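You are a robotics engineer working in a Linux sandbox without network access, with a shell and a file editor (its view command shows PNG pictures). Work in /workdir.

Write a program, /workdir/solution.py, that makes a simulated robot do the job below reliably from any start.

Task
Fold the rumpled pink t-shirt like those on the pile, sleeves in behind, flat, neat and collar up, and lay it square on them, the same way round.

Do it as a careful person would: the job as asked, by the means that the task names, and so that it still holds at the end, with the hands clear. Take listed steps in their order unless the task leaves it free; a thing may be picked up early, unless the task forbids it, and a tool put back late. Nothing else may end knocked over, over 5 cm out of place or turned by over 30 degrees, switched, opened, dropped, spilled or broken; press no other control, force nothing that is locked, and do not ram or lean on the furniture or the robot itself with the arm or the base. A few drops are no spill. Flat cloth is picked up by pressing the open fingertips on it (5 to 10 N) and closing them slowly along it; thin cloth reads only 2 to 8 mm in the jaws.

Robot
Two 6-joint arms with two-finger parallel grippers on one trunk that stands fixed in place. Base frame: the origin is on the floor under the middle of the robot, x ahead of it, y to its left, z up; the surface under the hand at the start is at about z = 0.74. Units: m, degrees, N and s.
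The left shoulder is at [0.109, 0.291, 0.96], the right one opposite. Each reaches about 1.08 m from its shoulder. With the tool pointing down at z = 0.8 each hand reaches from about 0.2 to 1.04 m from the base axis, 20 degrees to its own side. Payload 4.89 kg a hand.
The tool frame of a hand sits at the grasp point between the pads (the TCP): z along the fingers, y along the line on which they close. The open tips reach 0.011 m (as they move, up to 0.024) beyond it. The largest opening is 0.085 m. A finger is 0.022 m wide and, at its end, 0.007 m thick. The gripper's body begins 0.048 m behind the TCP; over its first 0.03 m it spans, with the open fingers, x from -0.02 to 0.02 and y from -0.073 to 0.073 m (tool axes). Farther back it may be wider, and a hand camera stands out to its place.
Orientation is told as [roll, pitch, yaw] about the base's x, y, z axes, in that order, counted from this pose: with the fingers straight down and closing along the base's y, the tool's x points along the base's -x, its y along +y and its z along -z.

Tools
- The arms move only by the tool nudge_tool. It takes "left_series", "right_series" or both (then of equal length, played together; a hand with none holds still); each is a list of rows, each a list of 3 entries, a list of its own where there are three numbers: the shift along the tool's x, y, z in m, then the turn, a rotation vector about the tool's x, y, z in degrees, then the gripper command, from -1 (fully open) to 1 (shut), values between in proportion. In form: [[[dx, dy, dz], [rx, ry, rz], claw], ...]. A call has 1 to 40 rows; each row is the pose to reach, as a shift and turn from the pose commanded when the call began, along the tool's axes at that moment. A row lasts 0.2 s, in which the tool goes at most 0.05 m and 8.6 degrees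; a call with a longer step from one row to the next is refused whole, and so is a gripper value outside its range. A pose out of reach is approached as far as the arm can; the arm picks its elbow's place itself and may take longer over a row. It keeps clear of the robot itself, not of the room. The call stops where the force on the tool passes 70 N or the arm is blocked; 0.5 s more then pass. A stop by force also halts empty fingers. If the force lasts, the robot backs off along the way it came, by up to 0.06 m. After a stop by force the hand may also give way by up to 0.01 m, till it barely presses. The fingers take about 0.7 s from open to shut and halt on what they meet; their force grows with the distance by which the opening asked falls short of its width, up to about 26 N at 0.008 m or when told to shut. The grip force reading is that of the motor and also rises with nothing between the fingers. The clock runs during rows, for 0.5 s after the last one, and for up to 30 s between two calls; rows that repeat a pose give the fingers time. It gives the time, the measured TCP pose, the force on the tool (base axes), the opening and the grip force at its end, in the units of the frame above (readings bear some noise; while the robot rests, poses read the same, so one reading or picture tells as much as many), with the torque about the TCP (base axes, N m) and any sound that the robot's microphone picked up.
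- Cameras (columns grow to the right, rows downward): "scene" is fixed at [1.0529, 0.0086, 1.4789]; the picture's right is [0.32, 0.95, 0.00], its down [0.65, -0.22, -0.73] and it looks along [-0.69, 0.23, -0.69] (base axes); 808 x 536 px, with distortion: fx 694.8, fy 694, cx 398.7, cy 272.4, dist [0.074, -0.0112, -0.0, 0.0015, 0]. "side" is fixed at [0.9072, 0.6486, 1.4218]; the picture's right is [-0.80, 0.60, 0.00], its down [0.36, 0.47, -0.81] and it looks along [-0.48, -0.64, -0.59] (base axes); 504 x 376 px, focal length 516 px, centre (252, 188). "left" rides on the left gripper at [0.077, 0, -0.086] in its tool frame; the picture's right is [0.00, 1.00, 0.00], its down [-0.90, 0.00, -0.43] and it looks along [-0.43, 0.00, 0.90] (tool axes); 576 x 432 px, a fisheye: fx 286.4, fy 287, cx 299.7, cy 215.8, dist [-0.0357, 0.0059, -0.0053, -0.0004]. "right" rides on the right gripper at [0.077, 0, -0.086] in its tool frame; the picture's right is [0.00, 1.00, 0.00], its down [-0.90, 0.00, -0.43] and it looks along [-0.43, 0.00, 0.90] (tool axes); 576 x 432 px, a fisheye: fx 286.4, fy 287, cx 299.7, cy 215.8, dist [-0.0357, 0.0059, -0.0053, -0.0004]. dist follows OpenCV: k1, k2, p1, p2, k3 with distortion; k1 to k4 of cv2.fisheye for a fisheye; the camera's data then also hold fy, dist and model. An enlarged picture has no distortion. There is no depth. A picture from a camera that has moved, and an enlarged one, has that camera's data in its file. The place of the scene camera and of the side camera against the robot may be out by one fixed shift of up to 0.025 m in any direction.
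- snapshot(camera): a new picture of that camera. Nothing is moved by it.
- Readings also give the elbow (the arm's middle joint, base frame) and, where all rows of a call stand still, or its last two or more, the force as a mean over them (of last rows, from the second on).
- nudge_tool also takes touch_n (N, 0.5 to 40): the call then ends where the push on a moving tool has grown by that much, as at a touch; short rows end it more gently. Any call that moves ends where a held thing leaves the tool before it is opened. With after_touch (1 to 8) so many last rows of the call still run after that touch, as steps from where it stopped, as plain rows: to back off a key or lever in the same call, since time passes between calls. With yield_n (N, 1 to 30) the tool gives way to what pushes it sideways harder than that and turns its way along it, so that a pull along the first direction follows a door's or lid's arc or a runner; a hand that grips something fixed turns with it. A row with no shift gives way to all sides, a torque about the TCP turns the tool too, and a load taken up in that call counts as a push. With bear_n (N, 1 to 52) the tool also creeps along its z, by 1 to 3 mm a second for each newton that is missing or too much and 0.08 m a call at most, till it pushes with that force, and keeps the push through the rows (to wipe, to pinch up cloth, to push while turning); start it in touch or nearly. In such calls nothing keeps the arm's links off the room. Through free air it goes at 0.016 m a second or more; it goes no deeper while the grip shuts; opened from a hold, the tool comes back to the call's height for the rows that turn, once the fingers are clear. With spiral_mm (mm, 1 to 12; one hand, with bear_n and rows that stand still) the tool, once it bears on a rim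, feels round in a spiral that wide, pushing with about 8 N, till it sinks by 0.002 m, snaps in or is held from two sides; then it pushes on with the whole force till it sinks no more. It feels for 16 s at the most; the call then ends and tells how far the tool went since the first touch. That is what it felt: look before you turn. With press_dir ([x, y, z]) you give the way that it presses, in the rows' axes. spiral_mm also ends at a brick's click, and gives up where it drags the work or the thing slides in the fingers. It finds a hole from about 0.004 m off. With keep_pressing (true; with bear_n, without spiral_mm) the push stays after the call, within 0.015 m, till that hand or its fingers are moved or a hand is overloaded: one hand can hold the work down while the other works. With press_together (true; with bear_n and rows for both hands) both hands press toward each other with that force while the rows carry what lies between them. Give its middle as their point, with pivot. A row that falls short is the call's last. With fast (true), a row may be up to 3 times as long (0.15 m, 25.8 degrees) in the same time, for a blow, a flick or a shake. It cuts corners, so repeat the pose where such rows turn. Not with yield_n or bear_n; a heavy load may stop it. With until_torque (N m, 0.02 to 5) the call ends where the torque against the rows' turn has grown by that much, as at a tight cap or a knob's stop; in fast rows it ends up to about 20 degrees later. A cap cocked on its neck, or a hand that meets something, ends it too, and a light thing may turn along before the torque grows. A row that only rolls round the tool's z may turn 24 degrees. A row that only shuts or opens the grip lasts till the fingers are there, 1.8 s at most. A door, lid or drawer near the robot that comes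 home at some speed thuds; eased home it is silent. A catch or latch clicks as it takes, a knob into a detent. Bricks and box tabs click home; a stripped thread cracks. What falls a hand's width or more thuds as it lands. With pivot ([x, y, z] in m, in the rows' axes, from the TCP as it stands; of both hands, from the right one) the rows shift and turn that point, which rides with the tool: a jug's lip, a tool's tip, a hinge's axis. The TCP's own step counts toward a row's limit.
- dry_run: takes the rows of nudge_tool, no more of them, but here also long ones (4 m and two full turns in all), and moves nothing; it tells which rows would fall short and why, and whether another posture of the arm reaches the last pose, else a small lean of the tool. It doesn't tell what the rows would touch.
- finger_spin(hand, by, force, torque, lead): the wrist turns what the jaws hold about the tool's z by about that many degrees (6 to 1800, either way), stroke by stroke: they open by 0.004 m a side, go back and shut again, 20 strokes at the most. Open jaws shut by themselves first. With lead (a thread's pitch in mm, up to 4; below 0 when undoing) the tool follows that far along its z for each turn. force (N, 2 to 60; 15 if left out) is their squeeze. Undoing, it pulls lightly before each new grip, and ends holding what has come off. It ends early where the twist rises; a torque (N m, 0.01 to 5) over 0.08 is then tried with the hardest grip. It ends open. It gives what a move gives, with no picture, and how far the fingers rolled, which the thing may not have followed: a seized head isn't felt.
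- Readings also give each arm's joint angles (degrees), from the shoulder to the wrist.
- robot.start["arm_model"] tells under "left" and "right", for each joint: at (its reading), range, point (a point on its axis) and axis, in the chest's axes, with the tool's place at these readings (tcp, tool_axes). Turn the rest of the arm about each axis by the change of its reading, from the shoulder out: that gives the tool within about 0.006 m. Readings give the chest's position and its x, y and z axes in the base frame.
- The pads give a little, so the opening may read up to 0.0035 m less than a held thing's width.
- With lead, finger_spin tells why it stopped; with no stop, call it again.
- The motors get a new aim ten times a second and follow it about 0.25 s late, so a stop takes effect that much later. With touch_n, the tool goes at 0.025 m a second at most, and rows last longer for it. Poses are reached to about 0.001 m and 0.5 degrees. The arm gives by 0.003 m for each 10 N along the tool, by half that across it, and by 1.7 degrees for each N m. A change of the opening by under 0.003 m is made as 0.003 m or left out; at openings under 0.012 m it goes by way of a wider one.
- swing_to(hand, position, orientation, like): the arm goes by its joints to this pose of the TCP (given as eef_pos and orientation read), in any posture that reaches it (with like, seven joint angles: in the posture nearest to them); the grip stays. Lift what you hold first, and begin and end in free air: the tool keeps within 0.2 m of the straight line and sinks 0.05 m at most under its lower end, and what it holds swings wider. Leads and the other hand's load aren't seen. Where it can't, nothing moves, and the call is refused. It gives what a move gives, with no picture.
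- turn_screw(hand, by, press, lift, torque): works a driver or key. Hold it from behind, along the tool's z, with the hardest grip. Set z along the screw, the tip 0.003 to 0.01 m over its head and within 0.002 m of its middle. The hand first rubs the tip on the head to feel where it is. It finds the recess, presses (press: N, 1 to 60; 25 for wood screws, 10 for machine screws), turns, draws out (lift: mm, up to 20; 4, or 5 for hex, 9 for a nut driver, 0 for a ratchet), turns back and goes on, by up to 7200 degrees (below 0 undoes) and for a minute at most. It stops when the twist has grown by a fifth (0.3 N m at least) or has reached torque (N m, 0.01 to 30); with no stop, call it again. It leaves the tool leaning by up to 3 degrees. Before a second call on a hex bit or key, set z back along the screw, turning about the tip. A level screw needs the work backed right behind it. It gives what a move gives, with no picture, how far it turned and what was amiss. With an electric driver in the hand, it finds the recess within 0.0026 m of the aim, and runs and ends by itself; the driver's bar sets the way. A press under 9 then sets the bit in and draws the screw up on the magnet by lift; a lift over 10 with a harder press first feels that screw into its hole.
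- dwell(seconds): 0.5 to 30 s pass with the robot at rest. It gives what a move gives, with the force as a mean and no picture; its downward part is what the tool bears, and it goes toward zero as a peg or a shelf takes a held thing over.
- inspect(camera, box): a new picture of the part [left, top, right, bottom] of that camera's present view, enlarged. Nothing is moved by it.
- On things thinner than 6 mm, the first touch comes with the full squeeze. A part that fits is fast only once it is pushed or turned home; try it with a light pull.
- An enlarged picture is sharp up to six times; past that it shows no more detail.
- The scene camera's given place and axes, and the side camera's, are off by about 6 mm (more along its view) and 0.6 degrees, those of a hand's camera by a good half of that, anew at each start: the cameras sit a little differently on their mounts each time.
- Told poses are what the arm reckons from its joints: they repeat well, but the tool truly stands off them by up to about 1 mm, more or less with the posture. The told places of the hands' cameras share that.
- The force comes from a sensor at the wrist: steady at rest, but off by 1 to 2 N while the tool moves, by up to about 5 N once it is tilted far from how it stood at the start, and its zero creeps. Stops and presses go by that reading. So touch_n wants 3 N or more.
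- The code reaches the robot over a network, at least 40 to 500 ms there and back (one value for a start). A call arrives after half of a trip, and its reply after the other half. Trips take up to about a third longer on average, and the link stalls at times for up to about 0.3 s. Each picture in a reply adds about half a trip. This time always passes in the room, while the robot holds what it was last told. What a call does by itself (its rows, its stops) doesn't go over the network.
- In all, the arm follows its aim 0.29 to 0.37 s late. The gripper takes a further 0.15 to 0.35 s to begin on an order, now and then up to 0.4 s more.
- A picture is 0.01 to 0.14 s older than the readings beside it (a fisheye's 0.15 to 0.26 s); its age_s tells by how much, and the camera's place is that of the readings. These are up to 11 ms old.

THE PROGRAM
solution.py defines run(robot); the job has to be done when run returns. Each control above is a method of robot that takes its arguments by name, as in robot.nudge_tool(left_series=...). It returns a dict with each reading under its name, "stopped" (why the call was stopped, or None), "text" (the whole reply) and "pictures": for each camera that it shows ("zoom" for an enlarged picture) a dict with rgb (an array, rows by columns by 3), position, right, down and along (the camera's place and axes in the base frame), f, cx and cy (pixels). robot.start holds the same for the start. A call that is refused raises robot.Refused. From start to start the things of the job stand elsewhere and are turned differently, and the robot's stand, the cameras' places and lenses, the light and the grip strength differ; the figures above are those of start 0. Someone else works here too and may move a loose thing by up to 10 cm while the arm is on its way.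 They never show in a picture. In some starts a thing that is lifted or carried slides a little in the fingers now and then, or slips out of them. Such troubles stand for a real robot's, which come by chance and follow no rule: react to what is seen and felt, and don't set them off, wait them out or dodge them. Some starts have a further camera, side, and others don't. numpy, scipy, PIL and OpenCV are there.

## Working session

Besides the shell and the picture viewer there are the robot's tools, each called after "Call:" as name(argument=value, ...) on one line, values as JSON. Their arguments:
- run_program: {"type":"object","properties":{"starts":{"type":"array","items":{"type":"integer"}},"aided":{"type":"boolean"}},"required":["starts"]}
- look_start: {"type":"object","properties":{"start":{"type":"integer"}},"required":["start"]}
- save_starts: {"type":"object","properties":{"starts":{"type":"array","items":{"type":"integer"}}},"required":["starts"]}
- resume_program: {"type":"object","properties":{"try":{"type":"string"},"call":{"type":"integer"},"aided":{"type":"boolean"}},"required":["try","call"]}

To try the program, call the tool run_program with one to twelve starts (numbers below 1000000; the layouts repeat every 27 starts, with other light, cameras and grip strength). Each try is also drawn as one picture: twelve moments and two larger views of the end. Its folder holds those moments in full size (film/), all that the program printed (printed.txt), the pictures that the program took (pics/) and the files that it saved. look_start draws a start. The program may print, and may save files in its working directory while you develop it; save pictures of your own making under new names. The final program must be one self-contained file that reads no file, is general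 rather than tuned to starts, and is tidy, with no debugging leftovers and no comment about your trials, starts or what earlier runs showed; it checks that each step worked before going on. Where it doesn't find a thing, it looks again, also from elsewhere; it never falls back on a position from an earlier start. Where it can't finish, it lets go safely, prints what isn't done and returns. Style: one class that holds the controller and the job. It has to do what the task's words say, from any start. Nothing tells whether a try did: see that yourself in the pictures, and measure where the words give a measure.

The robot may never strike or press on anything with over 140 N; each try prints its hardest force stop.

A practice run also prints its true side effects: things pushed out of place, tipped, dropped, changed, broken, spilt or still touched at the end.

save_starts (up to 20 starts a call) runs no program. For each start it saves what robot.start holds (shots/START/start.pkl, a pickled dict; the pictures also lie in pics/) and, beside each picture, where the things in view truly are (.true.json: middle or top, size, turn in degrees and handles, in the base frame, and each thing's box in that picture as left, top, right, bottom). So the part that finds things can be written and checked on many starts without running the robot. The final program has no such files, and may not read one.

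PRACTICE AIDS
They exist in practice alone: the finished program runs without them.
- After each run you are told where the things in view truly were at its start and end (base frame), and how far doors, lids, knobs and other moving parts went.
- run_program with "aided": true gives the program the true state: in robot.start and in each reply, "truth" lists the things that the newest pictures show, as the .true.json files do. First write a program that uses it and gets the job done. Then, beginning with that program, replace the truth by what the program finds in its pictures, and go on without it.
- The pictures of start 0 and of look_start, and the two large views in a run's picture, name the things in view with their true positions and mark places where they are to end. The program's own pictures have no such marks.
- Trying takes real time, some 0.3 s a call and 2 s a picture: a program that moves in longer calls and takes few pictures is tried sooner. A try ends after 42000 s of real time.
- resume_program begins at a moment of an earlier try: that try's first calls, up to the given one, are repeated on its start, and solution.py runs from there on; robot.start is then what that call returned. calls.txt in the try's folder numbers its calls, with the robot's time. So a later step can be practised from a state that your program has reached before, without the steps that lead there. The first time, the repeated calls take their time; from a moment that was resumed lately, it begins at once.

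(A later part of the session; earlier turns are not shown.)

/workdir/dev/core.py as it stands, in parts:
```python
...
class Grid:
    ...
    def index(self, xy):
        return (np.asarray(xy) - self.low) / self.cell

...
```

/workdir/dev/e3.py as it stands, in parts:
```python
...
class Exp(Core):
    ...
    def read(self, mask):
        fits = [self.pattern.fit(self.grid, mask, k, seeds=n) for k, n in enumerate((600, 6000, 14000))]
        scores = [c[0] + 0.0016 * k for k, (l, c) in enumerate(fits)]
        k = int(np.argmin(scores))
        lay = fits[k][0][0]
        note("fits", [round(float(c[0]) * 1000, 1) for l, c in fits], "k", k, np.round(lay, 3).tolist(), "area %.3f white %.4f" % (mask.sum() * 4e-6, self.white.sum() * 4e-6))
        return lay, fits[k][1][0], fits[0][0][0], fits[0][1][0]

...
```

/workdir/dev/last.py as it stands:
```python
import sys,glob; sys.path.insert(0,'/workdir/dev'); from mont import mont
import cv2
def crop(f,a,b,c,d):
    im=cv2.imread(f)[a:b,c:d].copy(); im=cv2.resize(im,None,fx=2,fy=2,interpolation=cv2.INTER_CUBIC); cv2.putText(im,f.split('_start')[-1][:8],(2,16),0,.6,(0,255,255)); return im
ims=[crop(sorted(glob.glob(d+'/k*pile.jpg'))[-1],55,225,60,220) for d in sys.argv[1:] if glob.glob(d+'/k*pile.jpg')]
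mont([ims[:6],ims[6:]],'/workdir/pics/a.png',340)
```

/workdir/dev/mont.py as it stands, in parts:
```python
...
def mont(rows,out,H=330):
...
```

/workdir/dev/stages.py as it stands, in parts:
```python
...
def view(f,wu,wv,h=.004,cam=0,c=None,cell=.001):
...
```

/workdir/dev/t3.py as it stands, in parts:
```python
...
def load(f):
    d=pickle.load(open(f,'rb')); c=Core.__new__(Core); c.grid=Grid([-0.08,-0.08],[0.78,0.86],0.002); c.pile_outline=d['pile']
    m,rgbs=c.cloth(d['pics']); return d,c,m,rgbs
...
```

```bash
cd /workdir; cat runs/011_start3/log.txt | cut -c1-200 | grep -v "keep\|stance" | tail -42; echo; head -3 runs/011_start3/log.txt | cut -c1-200;  grep -i "table\|MOVED" runs/011_start5/log.txt | cut -c1-200
```

```text
   fits [13.7, 3.9, 3.8] area 0.132 print 1104 [None, 'top']
   plans [('hem', 0.0, [(0.152+0j), (-0.152+0j)]), ('top', 0.317, [(0.142+0.375j), (-0.155+0.367j)])]
take_edge/pinch        t=108.7 r=3196 n=6 | 0.501 0.364 0.030 -48 0 0 F2 w42.4 | 0.486 0.074 0.030 48 0 0 F0 w42.4 dev[0, 0, 0, 0] room 0.057#0  
take_edge/pinch        t=111.6 r=3286 n=9 | 0.500 0.364 0.002 -48 0 0 F4 w2.9 | 0.487 0.076 0.002 48 0 0 F7 w2.3 dev[0, 0, 0, 0] room 0.049#5  
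lift_by_hem/spread     t=116.2 r=3426 n=12 | 0.182 0.009 0.508 45 -4 -23 F1 w2.9 | 0.416 0.010 0.507 142 -1 0 F0 w2.3 dev[0, 0, 23, 0] room 0.009#0  
lift_by_hem/spread     t=119.7 r=3517 n=5 | 0.148 0.009 0.508 45 -6 -22 F1 w2.9 | 0.450 0.010 0.506 142 -4 -4 F-1 w2.3 dev[0, 0, 4, 6] room 0.011#24 off 0.016 touch
   gap 0.290 run 0.410 length 0.410
lift_by_hem/spread     t=124.7 r=3666 n=14 | 0.150 0.418 0.003 44 -16 -15 F2 w2.9 | 0.449 0.422 0.005 142 -16 18 F-1 w2.3 dev[0, 0, 13, 1] room 0.009#0 off 0.008 
spread/release         t=128.5 r=3776 n=5 | 0.150 0.448 0.072 44 -13 -11 F2 w29.6 | 0.450 0.451 0.075 144 -16 12 F-0 w30.4 dev[0, 0, 5, 6] room 0.010#21  
lift_by_hem/look       t=132.1 r=3785 n=8 | 0.371 0.447 0.444 -8 -6 0 F2 w85.2 | 0.370 0.059 0.445 8 -6 0 F-0 w85.2 dev[0, 0, 0, 0] room 0.012#12  
take_edge/pinch        t=136.2 r=3801 n=7 | 0.433 0.437 0.030 -38 0 0 F2 w42.4 | 0.144 0.424 0.029 45 0 0 F0 w41.6 dev[0, 0, 0, 0] room 0.038#9  
take_edge/pinch        t=139.8 r=3897 n=9 | 0.433 0.436 0.002 -38 0 0 F6 w2.3 | 0.144 0.425 0.002 45 0 0 F4 w2.9 dev[0, 0, 0, 0] room 0.034#9  
lift_by_hem/spread     t=142.9 r=4079 n=10 | 0.197 0.368 0.507 52 1 0 F0 w2.3 | 0.199 0.135 0.507 135 0 0 F-1 w2.9 dev[0, 0, 0, 0] room 0.057#9  
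lift_by_hem/spread     t=146.2 r=4275 n=5 | 0.195 0.399 0.507 52 0 0 F1 w2.3 | 0.200 0.104 0.506 135 0 0 F-0 w2.9 dev[0, 0, 0, 0] room 0.065#4 off 0.019 touch
   gap 0.283 run 0.450 length 0.410
lift_by_hem/spread     t=151.3 r=4550 n=16 | 0.526 0.396 0.003 54 -14 14 F4 w2.3 | 0.525 0.109 0.004 135 18 18 F1 w2.9 dev[0, 0, 7, 0] room 0.011#0  
spread/release         t=154.4 r=4670 n=5 | 0.556 0.396 0.073 56 -13 6 F1 w30.4 | 0.556 0.109 0.074 134 15 14 F0 w29.6 dev[0, 0, 7, 4] room 0.010#0  
lay_flat/look          t=157.4 r=4690 n=8 | 0.371 0.447 0.443 -7 -6 0 F1 w84.8 | 0.373 0.057 0.444 8 -6 0 F-0 w85.2 dev[0, 0, 0, 0] room 0.013#0  
   fits [11.0, 8.2, 6.1] area 0.130 print 0 [None, 'top', 'hem']
   flaws [0.68, 0.83, 0.54, 0.29, 0.14, -0.19, 0.6, 1.41, 0.25, 0.3]
   plans [('hem', 0.262, [(0.152+0j), (-0.136+0j)]), ('top', 0.062, [(0.155+0.367j), (-0.155+0.367j)])]
take_edge/pinch        t=162.9 r=4713 n=7 | 0.172 0.362 0.031 -106 0 0 F2 w42.4 | 0.220 0.072 0.031 -22 0 0 F0 w42.0 dev[0, 0, 0, 0] room 0.056#0  
take_edge/pinch        t=165.8 r=4816 n=9 | 0.173 0.362 0.002 -106 0 0 F6 w2.3 | 0.221 0.071 0.002 -23 0 0 F8 w2.3 dev[0, 0, 0, 0] room 0.049#17  
lift_by_top/spread     t=168.7 r=4920 n=9 | 0.376 0.371 0.445 -115 0 0 F1 w2.3 | 0.376 0.134 0.444 -31 0 0 F0 w2.0 dev[0, 0, 0, 0] room 0.037#0  
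lift_by_top/spread     t=172.6 r=5019 n=5 | 0.376 0.413 0.445 -115 0 0 F1 w2.3 | 0.377 0.093 0.444 -31 0 0 F0 w2.3 dev[0, 0, 0, 0] room 0.042#0 off 0.008 touch
   gap 0.309 run 0.387 length 0.347
lift_by_top/spread     t=177.8 r=5150 n=16 | 0.169 0.409 0.003 -115 -11 23 F1 w2.3 | 0.166 0.096 0.005 -31 21 13 F-1 w2.0 dev[0, 0, 11, 1] room 0.009#0  
spread/release         t=181.4 r=5213 n=5 | 0.138 0.409 0.073 -115 -11 23 F1 w30.4 | 0.136 0.096 0.074 -31 20 12 F-2 w30.0 dev[0, 0, 0, 1] room 0.013#18  
lay_flat/look          t=184.9 r=5220 n=7 | 0.369 0.446 0.444 -8 -6 0 F1 w85.2 | 0.371 0.059 0.444 8 -6 0 F0 w85.2 dev[0, 0, 0, 0] room 0.018#18  
   fits [6.0, 5.5, 5.2] area 0.141 print 0 [None, 'top', 'hem', 'top']
   flaws [0.94, 0.21, 0.28, 0.3, 0.56, -0.93, 0.62, 0.33, 0.08, -0.43]
fold_sides/pinch       t=190.9 r=5242 n=7 | 0.209 0.055 0.030 -32 0 0 F2 w37.6 | 0.485 0.083 0.030 -5 0 0 F0 w38.4 dev[0, 0, 0, 0] room 0.014#24  
fold_sides/pinch       t=193.8 r=5310 n=9 | 0.217 0.070 0.003 -32 0 0 F9 w2.0 | 0.488 0.102 0.002 -5 0 0 F4 w2.3 dev[0, 0, 0, 0] room 0.043#24 off 0.004 
fold_sides/fold_over   t=197.3 r=5407 n=12 | 0.226 0.288 0.005 -5 0 -25 F3 w2.0 | 0.497 0.185 0.006 -5 -2 -25 F2 w2.3 dev[0, 0, 0, 0] room 0.038#5  
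fold_over/release      t=200.2 r=5484 n=5 | 0.228 0.315 0.075 -5 0 -25 F1 w26.0 | 0.503 0.211 0.076 -5 -2 -25 F-0 w26.4 dev[0, 0, 0, 0] room 0.040#5  
fold_sides/look        t=203.3 r=5492 n=5 | 0.370 0.449 0.444 -8 -6 0 F1 w84.8 | 0.374 0.059 0.443 8 -6 0 F1 w85.2 dev[0, 0, 0, 0] room 0.055#0  
   side -1 [0.097, 0.095, 0.093, 0.092, 0.089, 0.085, 0.082, 0.082, 0.089, 0.085]
fold_sides/pinch       t=208.6 r=5509 n=8 | 0.515 0.388 0.029 -5 0 0 F0 w38.4 | 0.226 0.492 0.031 28 0 0 F1 w38.0 dev[0, 0, 0, 0] room 0.017#24  
fold_sides/pinch       t=211.5 r=5572 n=9 | 0.515 0.372 0.002 -5 0 0 F6 w2.3 | 0.236 0.476 0.002 28 0 0 F7 w0.0 dev[0, 0, 0, 0] room 0.012#23  
fold_sides/pinch       t=214.8 r=5669 n=11 | 0.515 0.372 0.002 -5 0 0 F5 w2.3 | 0.239 0.474 0.002 28 1 1 F13 w0.0 dev[0, 0, 0, 0] room 0.010#23 off 0.005 
FAILED the fingers closed on nothing
run/let_go             t=216.9 r=5713 n=5 | 0.515 0.371 0.198 -5 0 0 F1 w40.4 | 0.240 0.474 0.194 28 0 0 F0 w40.0 dev[0, 0, 0, 0] room 0.015#23 off 0.006 

run/survey             t=2.2 r=7 n=6 | 0.420 0.320 0.519 0 3 0 F1 w85.2 | 0.419 -0.240 0.519 0 3 0 F-0 w85.2 dev[0, 0, 0, 0] room 0.065#13  
bulk [0.035 0.023]
table [ 0.281 -0.326  0.74 ] -0.5 heap (0.151+0.395j) pile (0.163+0.623j) span 0.504 near 0.117 mid 0.252
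table [ 0.248 -0.376  0.74 ] 0.0 heap (0.178+0.324j) pile (0.13+0.7j) span 0.608 near 0.152 mid 0.348
feel_table/touch_down  t=5.4 r=26 n=8 | 0.350 0.497 0.029 -16 0 0 F1 w50.4 | 0.172 0.136 0.520 0 3 0 F-0 w85.3 dev[0, 0, 0, 0] room 0.058#9  
feel_table/touch_down  t=8.1 r=34 n=14 | 0.350 0.498 -0.000 -16 0 0 F2 w50.4 | 0.172 0.136 0.519 0 3 0 F-0 w85.3 dev[0, 0, 0, 0] room 0.023#5 off 0.025 touch
feel_table/touch_down  t=9.5 r=38 n=3 | 0.350 0.498 0.200 -16 0 0 F0 w50.4 | 0.172 0.136 0.519 0 3 0 F-0 w85.3 dev[0, 0, 0, 0] room 0.057#9  
run/feel_table         t=11.1 r=43 n=3 | 0.407 0.540 0.444 -8 -6 0 F1 w85.3 | 0.172 0.136 0.520 0 3 0 F0 w85.3 dev[0, 0, 0, 0] room 0.065#4  
feel_table/touch_down  t=13.6 r=53 n=8 | 0.407 0.540 0.445 -8 -6 0 F1 w85.3 | 0.352 0.196 0.030 11 0 0 F-0 w50.4 dev[0, 0, 0, 0] room 0.065#4  
feel_table/touch_down  t=16.3 r=60 n=14 | 0.407 0.540 0.444 -8 -6 0 F0 w85.3 | 0.352 0.196 -0.001 11 0 0 F1 w50.4 dev[0, 0, 0, 0] room 0.023#17 off 0.024 touch
feel_table/touch_down  t=17.8 r=66 n=3 | 0.407 0.540 0.444 -8 -6 0 F0 w85.3 | 0.352 0.196 0.200 11 0 0 F-1 w50.4 dev[0, 0, 0, 0] room 0.065#4  
run/feel_table         t=19.2 r=71 n=3 | 0.407 0.540 0.445 -8 -6 0 F0 w85.3 | 0.406 0.154 0.445 8 -6 0 F-0 w85.3 dev[0, 0, 0, 0] room 0.065#16  
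```

```bash
cd /workdir; cat dev/mont.py; python3 - <<'E'
import sys,glob,cv2; sys.path.insert(0,'dev'); from mont import mont
rows=[]
for s in (3,5):
    fs=sorted(glob.glob(f'runs/011_start{s}/s*.jpg'))
    ims=[]
    for f in fs:
        im=cv2.imread(f); cv2.putText(im,f.split('/')[-1],(5,30),0,1,(0,255,255),2); ims.append(im)
    ims=ims[:18]
    for i in range(0,len(ims),6): rows.append(ims[i:i+6])
mont(rows,'pics/a.png',220)
E
```

```text
import sys,glob,cv2,numpy as np
def mont(rows,out,H=330):
    R=[]
    for files in rows:
        ims=[]
        for f in files:
            im=cv2.imread(f) if isinstance(f,str) else f
            im=cv2.resize(im,(int(im.shape[1]*H/im.shape[0]),H),interpolation=cv2.INTER_AREA)
            if isinstance(f,str): cv2.putText(im,f.split('_start')[-1][-26:],(2,12),0,.42,(0,255,255))
            ims.append(im)
        if ims: R.append(np.hstack(ims))
    W=max(r.shape[1] for r in R)
    cv2.imwrite(out,np.vstack([np.pad(r,((0,0),(0,W-r.shape[1]),(0,0))) for r in R]))
if __name__=='__main__':
    H=int(sys.argv[1]); pat=sys.argv[2].split(',')
    mont([[f for p in pat for f in sorted(glob.glob(d+'/'+p))] for d in sys.argv[3:]],'/workdir/pics/a.png',H)
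```

View /workdir/pics/a.png

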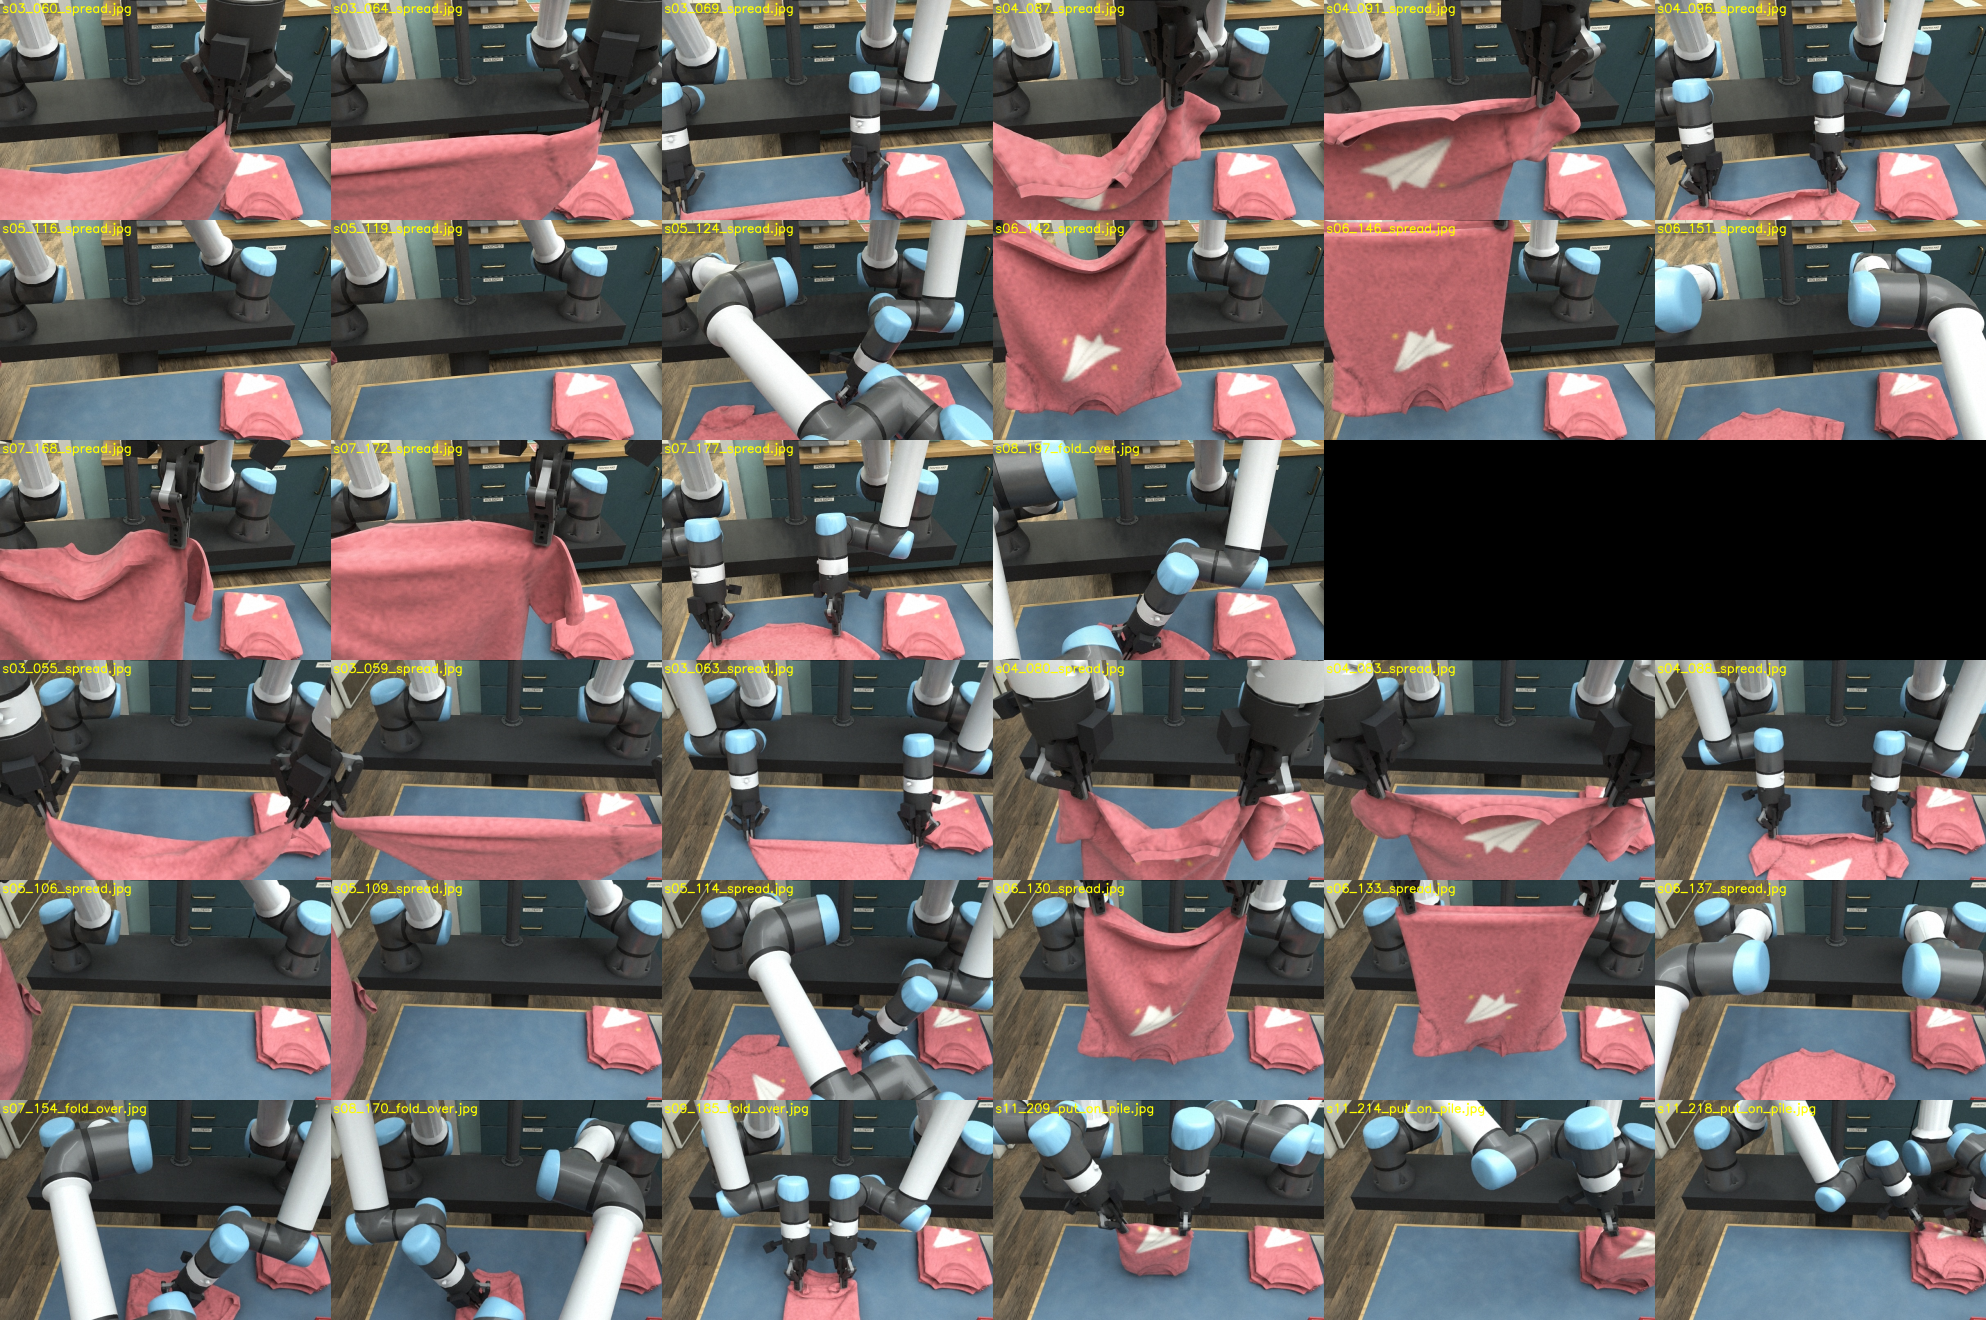

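```bash
cd /workdir; for d in runs/003_start0 runs/006_start0 runs/006_start2 runs/007_start1 runs/004_start0 runs/010_start0 runs/011_start0; do echo $d; grep -o "t=[0-9.]* r=[0-9]*" $d/log.txt 2>/dev/null | tail -1; done; grep -v "keep\|stance" runs/011_start5/log.txt | cut -c1-200 | sed -n '/side -1/,/fold_half/p'; cat runs/011_start0/log.txt | grep -v "keep\|stance" | cut -c1-180 | tail -45
```

```text
runs/003_start0
runs/006_start0
runs/006_start2
runs/007_start1
runs/004_start0
runs/010_start0
t=70.2 r=1511
runs/011_start0
t=216.7 r=6371
   side -1 [0.093, 0.097, 0.099, 0.1, 0.1, 0.1, 0.099, 0.098, 0.096, 0.091]
fold_sides/pinch       t=164.2 r=5886 n=7 | 0.549 0.492 0.030 4 0 0 F1 w37.6 | 0.266 0.541 0.030 -1 0 0 F0 w38.0 dev[0, 0, 0, 0] room 0.014#21  
fold_sides/pinch       t=166.9 r=6007 n=9 | 0.551 0.473 0.003 4 0 0 F6 w2.7 | 0.266 0.522 0.004 -1 0 0 F8 w2.7 dev[0, 0, 0, 0] room 0.014#21  
fold_sides/fold_over   t=170.2 r=6124 n=12 | 0.557 0.400 0.006 2 -1 24 F2 w2.7 | 0.291 0.301 0.007 4 1 24 F2 w2.7 dev[0, 0, 2, 0] room 0.013#0  
fold_over/release      t=173.3 r=6221 n=5 | 0.562 0.374 0.074 -2 3 21 F0 w25.6 | 0.291 0.272 0.076 4 1 25 F-0 w25.6 dev[0, 0, 4, 0] room 0.010#0  
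fold_sides/look        t=175.2 r=6226 n=5 | 0.403 0.541 0.443 -8 -5 0 F0 w85.3 | 0.409 0.157 0.444 8 -6 0 F-1 w85.3 dev[0, 0, 0, 0] room 0.013#0  
   side 1 [0.09, 0.098, 0.101, 0.1, 0.099, 0.097, 0.094, 0.094, 0.094, 0.09]
fold_half/pinch        t=179.0 r=6262 n=6 | 0.570 0.419 0.031 -41 0 -5 F-0 w45.6 | 0.576 0.253 0.030 49 -1 5 F-0 w45.6 dev[0, 0, 0, 0] room 0.051#0 off 0.005 
take_edge/pinch        t=117.7 r=3570 n=7 | 0.044 0.148 0.031 -42 0 0 F0 w42.2 | 0.336 0.144 0.031 29 0 0 F0 w42.2 dev[0, 0, 0, 0] room 0.040#12  
take_edge/pinch        t=120.3 r=3630 n=9 | 0.049 0.147 0.002 -42 0 0 F6 w2.3 | 0.338 0.146 0.002 29 0 0 F4 w3.3 dev[0, 0, 0, 0] room 0.049#17  
lift_by_hem/spread     t=123.2 r=3723 n=10 | 0.092 0.376 0.507 -132 0 0 F-1 w2.3 | 0.090 0.144 0.506 -61 0 0 F-1 w3.3 dev[0, 0, 0, 0] room 0.065#16 off 0.005 
lift_by_hem/spread     t=125.9 r=3831 n=5 | 0.092 0.409 0.507 -132 0 0 F-0 w2.3 | 0.089 0.111 0.506 -61 0 0 F0 w3.3 dev[0, 0, 0, 0] room 0.065#16 off 0.017 touch
   gap 0.286 run 0.450 length 0.410
lift_by_hem/spread     t=130.4 r=3990 n=16 | 0.422 0.403 0.005 -130 13 -12 F2 w2.3 | 0.423 0.117 0.004 -68 -12 -7 F0 w3.3 dev[0, 0, 6, 15] room 0.010#12  
spread/release         t=132.8 r=4135 n=5 | 0.453 0.404 0.075 -128 9 -5 F-1 w30.4 | 0.454 0.117 0.075 -70 -12 1 F1 w30.0 dev[0, 0, 7, 8] room 0.008#12  
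lay_flat/look          t=135.5 r=4184 n=8 | 0.267 0.456 0.444 -8 -6 0 F-1 w84.8 | 0.250 0.064 0.447 8 -4 0 F0 w85.1 dev[0, 0, 0, 0] room 0.013#12  
   fits [6.3, 5.8, 5.8] area 0.146 print 0 [None, 'top', 'hem']
   flaws [0.55, 0.38, 0.52, 0.31, 0.07, -0.99, 0.57, 0.19, 0.18, -0.76]
fold_sides/pinch       t=140.3 r=4206 n=8 | 0.128 0.013 0.031 -24 0 0 F-0 w38.0 | 0.433 0.098 0.030 2 0 0 F1 w38.0 dev[0, 0, 0, 0] room 0.011#24  
fold_sides/pinch       t=143.0 r=4352 n=9 | 0.137 0.030 0.002 -24 0 0 F5 w2.6 | 0.435 0.117 0.002 2 0 0 F6 w2.3 dev[0, 0, 0, 0] room 0.032#12  
fold_sides/fold_over   t=147.3 r=4638 n=12 | 0.140 0.265 0.004 2 0 -25 F1 w2.6 | 0.432 0.198 0.006 10 10 -20 F1 w2.3 dev[0, 0, 0, 12] room 0.011#12  
fold_over/release      t=149.4 r=4735 n=5 | 0.138 0.293 0.074 2 1 -25 F-1 w25.7 | 0.434 0.225 0.076 13 14 -18 F1 w26.4 dev[0, 0, 0, 4] room 0.011#12  
fold_sides/look        t=151.4 r=4741 n=5 | 0.267 0.455 0.444 -8 -6 0 F0 w85.1 | 0.250 0.064 0.448 8 -3 0 F1 w85.1 dev[0, 0, 0, 1] room 0.013#12  
   side -1 [0.102, 0.103, 0.101, 0.1, 0.098, 0.095, 0.091, 0.09, 0.088, 0.083]
fold_sides/pinch       t=154.7 r=4755 n=7 | 0.426 0.406 0.030 2 0 0 F-0 w38.0 | 0.112 0.469 0.030 46 0 0 F0 w38.0 dev[0, 1, 0, 1] room 0.011#24  
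fold_sides/pinch       t=158.0 r=4875 n=9 | 0.428 0.384 0.003 2 0 0 F7 w3.3 | 0.128 0.457 0.002 46 0 0 F3 w2.3 dev[0, 0, 0, 0] room 0.014#24  
fold_sides/fold_over   t=161.4 r=5018 n=12 | 0.432 0.315 0.005 0 -1 24 F4 w3.3 | 0.142 0.221 0.006 6 2 25 F1 w2.3 dev[0, 0, 2, 0] room 0.013#0  
fold_over/release      t=163.6 r=5091 n=5 | 0.435 0.287 0.075 -3 3 22 F0 w26.1 | 0.142 0.194 0.076 6 2 25 F1 w26.4 dev[0, 0, 3, 0] room 0.012#0  
fold_sides/look        t=165.6 r=5108 n=5 | 0.266 0.453 0.445 -8 -6 0 F-0 w85.1 | 0.251 0.063 0.447 8 -4 0 F0 w84.8 dev[0, 0, 0, 0] room 0.012#0  
   side 1 [0.082, 0.084, 0.085, 0.087, 0.086, 0.086, 0.086, 0.087, 0.086, 0.084]
fold_half/pinch        t=168.6 r=5118 n=6 | 0.445 0.327 0.028 -43 0 -5 F-1 w45.9 | 0.459 0.163 0.030 46 6 4 F1 w46.5 dev[0, 2, 0, 2] room 0.010#12  
fold_half/pinch        t=171.9 r=5202 n=9 | 0.432 0.311 0.002 -43 0 -5 F2 w3.6 | 0.441 0.182 0.003 46 7 4 F5 w2.3 dev[0, 0, 0, 0] room 0.011#12  
fold_half/fold_over    t=175.7 r=5333 n=15 | 0.063 0.303 0.013 -68 9 23 F2 w3.6 | 0.064 0.175 0.013 71 9 -23 F1 w2.3 dev[0, 0, 0, 0] room 0.022#12  
fold_over/release      t=178.0 r=5414 n=5 | 0.035 0.303 0.083 -68 9 23 F0 w26.4 | 0.037 0.174 0.082 71 8 -23 F0 w26.4 dev[0, 0, 0, 0] room 0.037#24  
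put_on_pile/find_pile  t=180.0 r=5435 n=6 | 0.175 0.668 0.317 -8 -4 0 F-1 w85.1 | 0.037 0.174 0.082 71 9 -23 F0 w26.4 dev[0, 0, 0, 0] room 0.038#24  
pile (0.1567+0.7018j) axis 0.0 size 0.220 0.186 (0.09805728102210284+0.6901835101432604j)
put_on_pile/touch_down t=182.3 r=5443 n=5 | 0.156 0.703 0.080 41 16 1 F0 w50.5 | 0.037 0.173 0.082 71 8 -23 F0 w26.4 dev[0, 0, 0, 0] room 0.024#10  
put_on_pile/touch_down t=185.4 r=5450 n=14 | 0.156 0.703 0.041 41 16 1 F0 w50.5 | 0.037 0.174 0.082 71 8 -23 F0 w26.4 dev[0, 0, 0, 0] room 0.010#10 off 0.016 touch
put_on_pile/touch_down t=186.8 r=5456 n=3 | 0.156 0.703 0.250 41 16 1 F-0 w50.5 | 0.036 0.174 0.082 71 8 -23 F0 w26.4 dev[0, 0, 0, 0] room 0.047#10  
pile top 0.04118832956873638
put_on_pile/look       t=189.2 r=5461 n=5 | 0.266 0.454 0.444 -8 -6 0 F-1 w85.1 | 0.250 0.063 0.447 8 -4 0 F0 w85.1 dev[0, 0, 0, 0] room 0.038#12  
packet (0.1254+0.2349j) axis 2.4 size 0.223 0.193 extent 0.225 0.201
put_on_pile/pinch      t=192.3 r=5472 n=8 | 0.229 0.310 0.031 92 0 10 F-1 w55.4 | 0.235 0.168 0.031 92 25 10 F0 w56.1 dev[0, 0, 0, 0] room 0.037#24  
put_on_pile/pinch      t=195.6 r=5599 n=9 | 0.202 0.309 0.006 92 0 10 F13 w7.9 | 0.206 0.168 0.003 92 25 10 F4 w6.3 dev[0, 0, 0, 0] room 0.037#24 off 0.006 
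run/put_on_pile        t=198.3 r=5725 n=9 | 0.020 0.300 0.214 92 0 0 F-1 w7.6 | 0.026 0.160 0.217 92 25 0 F-0 w6.3 dev[0, 0, 0, 0] room 0.039#24 off 0.005 
   slant 0 short 0.000
run/put_on_pile        t=203.4 r=6023 n=18 | 0.268 0.773 0.244 90 0 0 F0 w7.6 | 0.269 0.631 0.245 72 55 -12 F-1 w5.9 dev[0, 0, 0, 31] room 0.007#12  
run/put_on_pile        t=207.9 r=6235 n=15 | 0.080 0.772 0.054 92 3 -30 F2 w7.6 | 0.079 0.632 0.054 72 33 -21 F1 w5.9 dev[0, 0, 3, 29] room 0.007#12  
put_on_pile/release    t=211.0 r=6354 n=5 | 0.036 0.773 0.123 93 4 -25 F1 w34.3 | 0.035 0.632 0.123 71 34 -21 F-1 w34.0 dev[0, 0, 5, 0] room 0.011#6  
run/check_pile         t=214.4 r=6365 n=7 | 0.038 0.772 0.123 94 4 -24 F1 w34.3 | 0.249 0.063 0.447 8 -4 0 F1 w85.1 dev[2, 0, 1, 0] room 0.015#6  
check_pile/find_pile   t=216.7 r=6371 n=7 | 0.178 0.672 0.316 -8 -5 0 F-0 w85.1 | 0.250 0.063 0.447 8 -4 0 F1 w85.1 dev[0, 0, 0, 0] room 0.018#10  
pile (0.161+0.7041j) axis 3.0 size 0.229 0.203 (0.11234766745384575+0.7084558453088152j)
beyond 0.012 (0.014+0.018j)
```

```bash
cd /workdir; for d in runs/003_start0 runs/006_start0 runs/007_start1 runs/005_start0; do echo == $d; tail -n 3 $d/calls.txt | cut -c1-160; grep -o "r=[0-9]*\|real [0-9]*" $d/printed.txt | tail -1; tail -n 4 $d/printed.txt | cut -c1-200; done; python3 dev/mont.py 420 'k06*.jpg,k07*.jpg,k08*.jpg,k09*.jpg' runs/011_start5 runs/011_start3
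```

```text
== runs/003_start0
9 20.2 s snapshot
10 20.5 s snapshot
11 20.8 s snapshot
chest position: [-0.0002, 0.0001, 0.9601]
chest axes: [[1.0, 0.0, 0.0001], [0.0, 1.0, 0.0], [-0.0001, 0.0, 1.0]]
lift       t=20.1 real=407 | l [0.6706, 0.5401, 1.0501] [-19.2, -53.6, -58.4] F[-0.2, -0.4, -0.9] w0.0851 g0 | r [0.6703, 0.1109, 1.1452] [0.4, 0.0, 0.1] F[0.0, -0.5, -0.4] w0.0076 g10  
   truth {'name': 'pink t-shirt', 'centre': [0.672, 0.109, 1.032], 'corners': [[0.747, 0.169, 1.008], [0.577, 0.163, 0.926], [0.558, 0.131, 0.915], [0.705, 0.033, 1.032]], 'top_z': 1.148, 'own_corners
== runs/006_start0
219 41.2 s dry_run
220 41.4 s dry_run
221 41.6 s dry_run
== runs/007_start1
219 59.4 s dry_run
220 59.7 s dry_run
221 60.0 s dry_run
== runs/005_start0
93 199.5 s nudge_tool
94 202.2 s nudge_tool
95 202.4 s snapshot
```

View /workdir/pics/a.png

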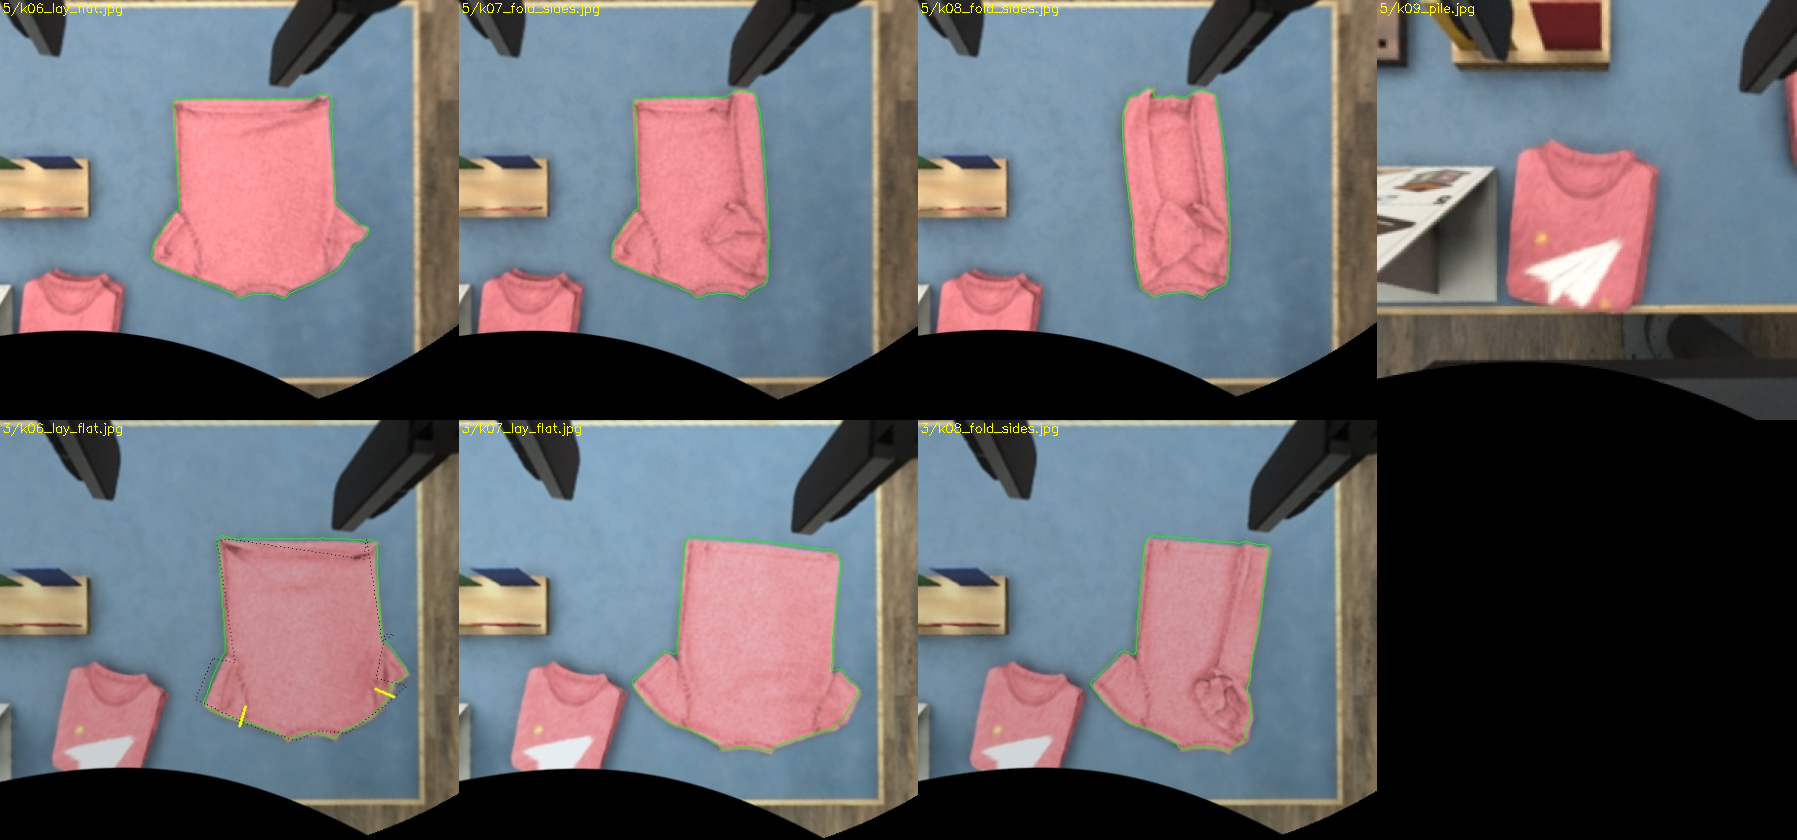

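```bash
cd /workdir; export OMP_NUM_THREADS=1; cat > dev/after.py <<'E'
import sys,re,glob; sys.path.insert(0,'/workdir/dev')
from stages import *
kind=sys.argv[1]; ims=[]
for d in sys.argv[2:]:
    last=None
    for l in open(d+'/log.txt'):
        k=re.match(r'\s*keep (k\d+_lay_flat)',l)
        if k: last=k.group(1)
        if l.strip().startswith('fits') and l.strip().endswith("'%s']"%kind):
            try: ims.append(view(d+'/'+last+'.pkl',.5,.54))
            except Exception as e: print(d,last,e)
mont([ims[i:i+5] for i in range(0,len(ims),5)],'/workdir/pics/a.png',360)
E
python3 dev/after.py top runs/011_start*
```

```text
(no output)
```

View /workdir/pics/a.png

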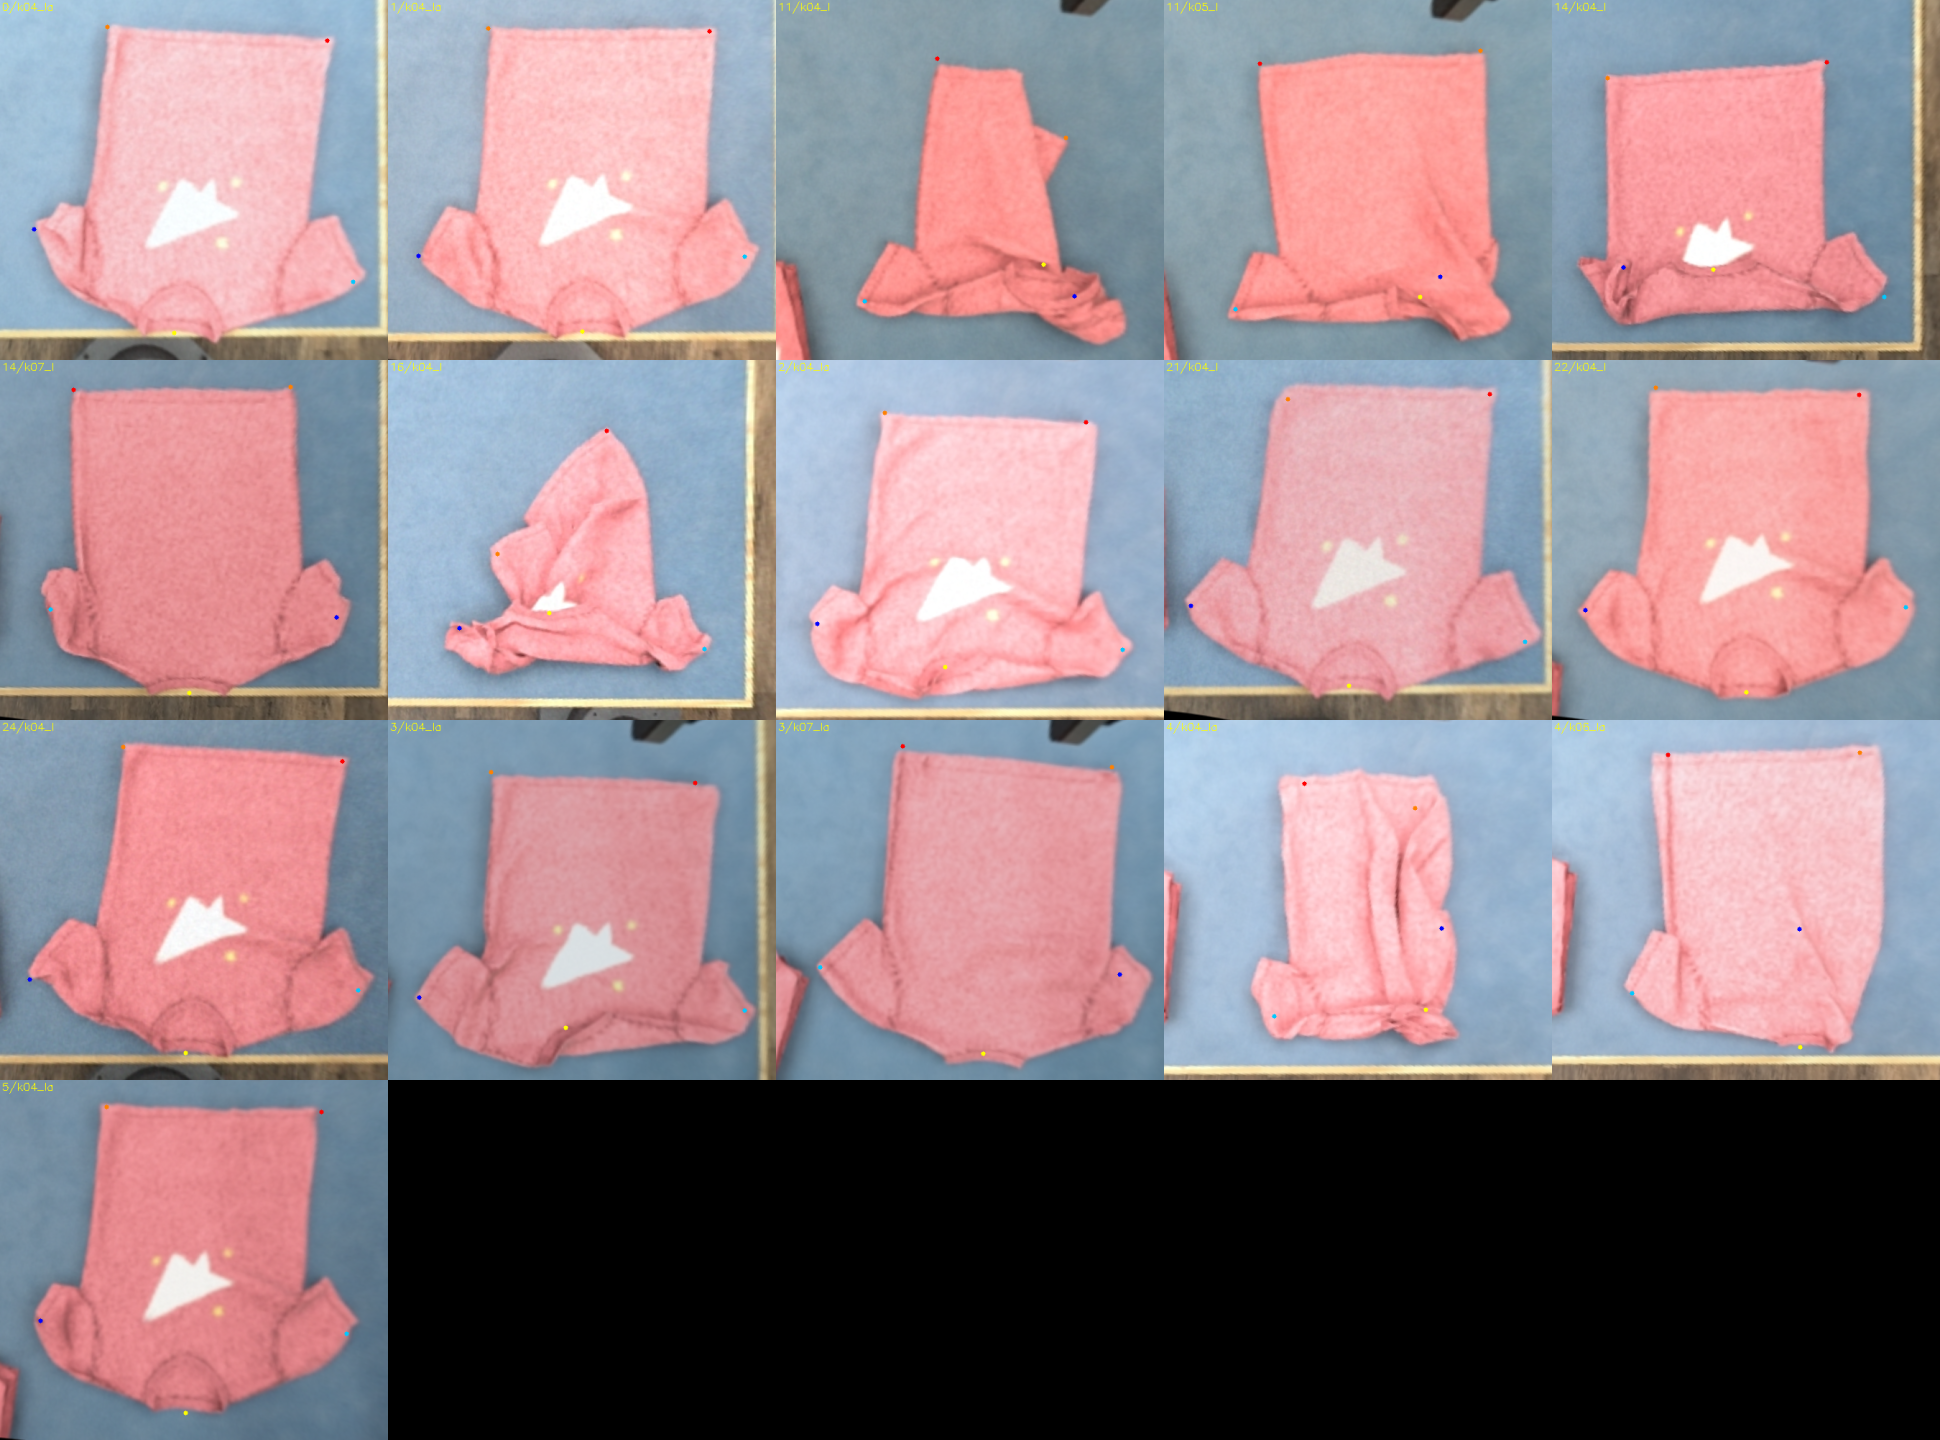

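```bash
cd /workdir; export OMP_NUM_THREADS=1; python3 - <<'E'
import pickle,glob,re,numpy as np
np.set_printoptions(legacy='1.25',suppress=True,linewidth=200)
for s in (0,1,2,4,5,11,14,16,21,22,24):
    d=f'runs/011_start{s}'
    fs=sorted(glob.glob(d+'/k*.pkl')); i=[k for k,f in enumerate(fs) if 'fold_sides' in f][0]
    K=[pickle.load(open(f,'rb')) for f in fs[i-1:]]
    neck=[k['keys'][4,:2] for k in K]
    tz=[[t['top_z'] for t in k['truth'] if t['name']=='pink t-shirt'][0]-0.74 for k in K]
    L=open(d+'/log.txt').read().split('\n')
    w=[re.findall(r' (\d\.\d+) -?\d+ -?\d+ -?\d+ F(-?\d+) w([\d.]+)',l) for l in L if l.startswith('put_on_pile/pinch')][1]
    print(s,'neck moves',[np.round(1000*(neck[j+1]-neck[j])).astype(int).tolist() for j in range(3)],'top',np.round(tz,3).tolist(),w)
    for l in L:
        if l.startswith('   side'): print('     ',[int(1000*x) for x in eval(l[l.index('['):])])
E
python3 dev/last.py runs/011_start{0,1,2,4,5,11,14,16,21,22,24}
```

```text
0 neck moves [[0, 6], [0, 1], [1, -1]] top [0.024, 0.032, 0.034, 0.039, 0.039, 0.08] [('0.006', '13', '7.9'), ('0.003', '4', '6.3')]
      [102, 103, 101, 100, 98, 95, 91, 90, 88, 83]
      [82, 84, 85, 87, 86, 86, 86, 87, 86, 84]
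1 neck moves [[0, -1], [1, 0], [0, 0]] top [0.029, 0.032, 0.035, 0.046, 0.046, 0.085] [('0.006', '11', '7.0'), ('0.002', '3', '5.5')]
      [104, 107, 106, 105, 104, 101, 98, 97, 93, 90]
      [84, 87, 88, 86, 85, 81, 79, 76, 71, 66]
2 neck moves [[2, -7], [-1, 1], [0, 0]] top [0.023, 0.027, 0.036, 0.045, 0.045, 0.087] [('0.004', '10', '8.4'), ('0.001', '2', '6.5')]
      [95, 91, 87, 83, 80, 78, 79, 80, 82, 84]
      [80, 77, 77, 76, 73, 70, 72, 74, 74, 73]
4 neck moves [[-1, -6], [2, -9], [-1, 0]] top [0.023, 0.036, 0.037, 0.053, 0.053, 0.083] [('0.005', '7', '6.8'), ('0.003', '7', '6.8')]
      [110, 107, 101, 93, 88, 80, 78, 78, 77, 75]
      [86, 90, 92, 91, 91, 88, 86, 84, 81, 79]
5 neck moves [[1, 0], [1, 1], [0, 1]] top [0.028, 0.03, 0.042, 0.048, 0.048, 0.083] [('0.006', '10', '5.3'), ('0.004', '8', '8.4')]
      [93, 97, 99, 100, 100, 100, 99, 98, 96, 91]
      [90, 98, 101, 100, 99, 97, 94, 94, 94, 90]
11 neck moves [[3, -3], [0, -6], [0, 1]] top [0.026, 0.027, 0.04, 0.04, 0.04, 0.087] [('0.004', '10', '8.0'), ('0.001', '2', '6.8')]
      [90, 89, 88, 85, 83, 80, 79, 74, 86, 94]
      [96, 95, 93, 92, 90, 85, 83, 82, 77, 68]
14 neck moves [[1, -2], [0, -1], [0, -1]] top [0.03, 0.039, 0.043, 0.05, 0.05, 0.09] [('0.006', '10', '6.3'), ('0.005', '6', '6.3')]
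      [89, 94, 95, 95, 95, 94, 90, 89, 88, 87]
      [91, 90, 86, 84, 81, 79, 77, 76, 76, 74]
16 neck moves [[2, -21], [-4, 6], [-1, -1]] top [0.031, 0.037, 0.047, 0.054, 0.054, 0.088] [('0.005', '10', '6.8'), ('0.001', '4', '5.6')]
      [96, 92, 77, 74, 71, 72, 74, 77, 80, 80]
      [88, 90, 89, 86, 82, 77, 72, 73, 73, 68]
21 neck moves [[2, -4], [1, 2], [-4, 6]] top [0.03, 0.031, 0.042, 0.064, 0.064, 0.084] [('0.006', '10', '6.1'), ('0.002', '5', '5.1')]
      [77, 94, 96, 93, 89, 90, 87, 85, 87, 88]
      [61, 53, 67, 72, 74, 74, 75, 76, 75, 72]
22 neck moves [[1, -2], [0, 0], [0, 0]] top [0.028, 0.035, 0.045, 0.053, 0.053, 0.08] [('0.005', '9', '6.7'), ('0.002', '3', '7.5')]
      [96, 100, 93, 85, 77, 76, 78, 80, 82, 81]
      [92, 94, 93, 91, 89, 88, 84, 84, 83, 81]
24 neck moves [[1, -1], [0, 0], [0, 0]] top [0.019, 0.028, 0.035, 0.038, 0.038, 0.079] [('0.005', '9', '8.8'), ('0.003', '4', '7.2')]
      [96, 102, 103, 104, 106, 106, 106, 104, 107, 107]
      [95, 92, 90, 87, 86, 83, 80, 79, 78, 72]
```

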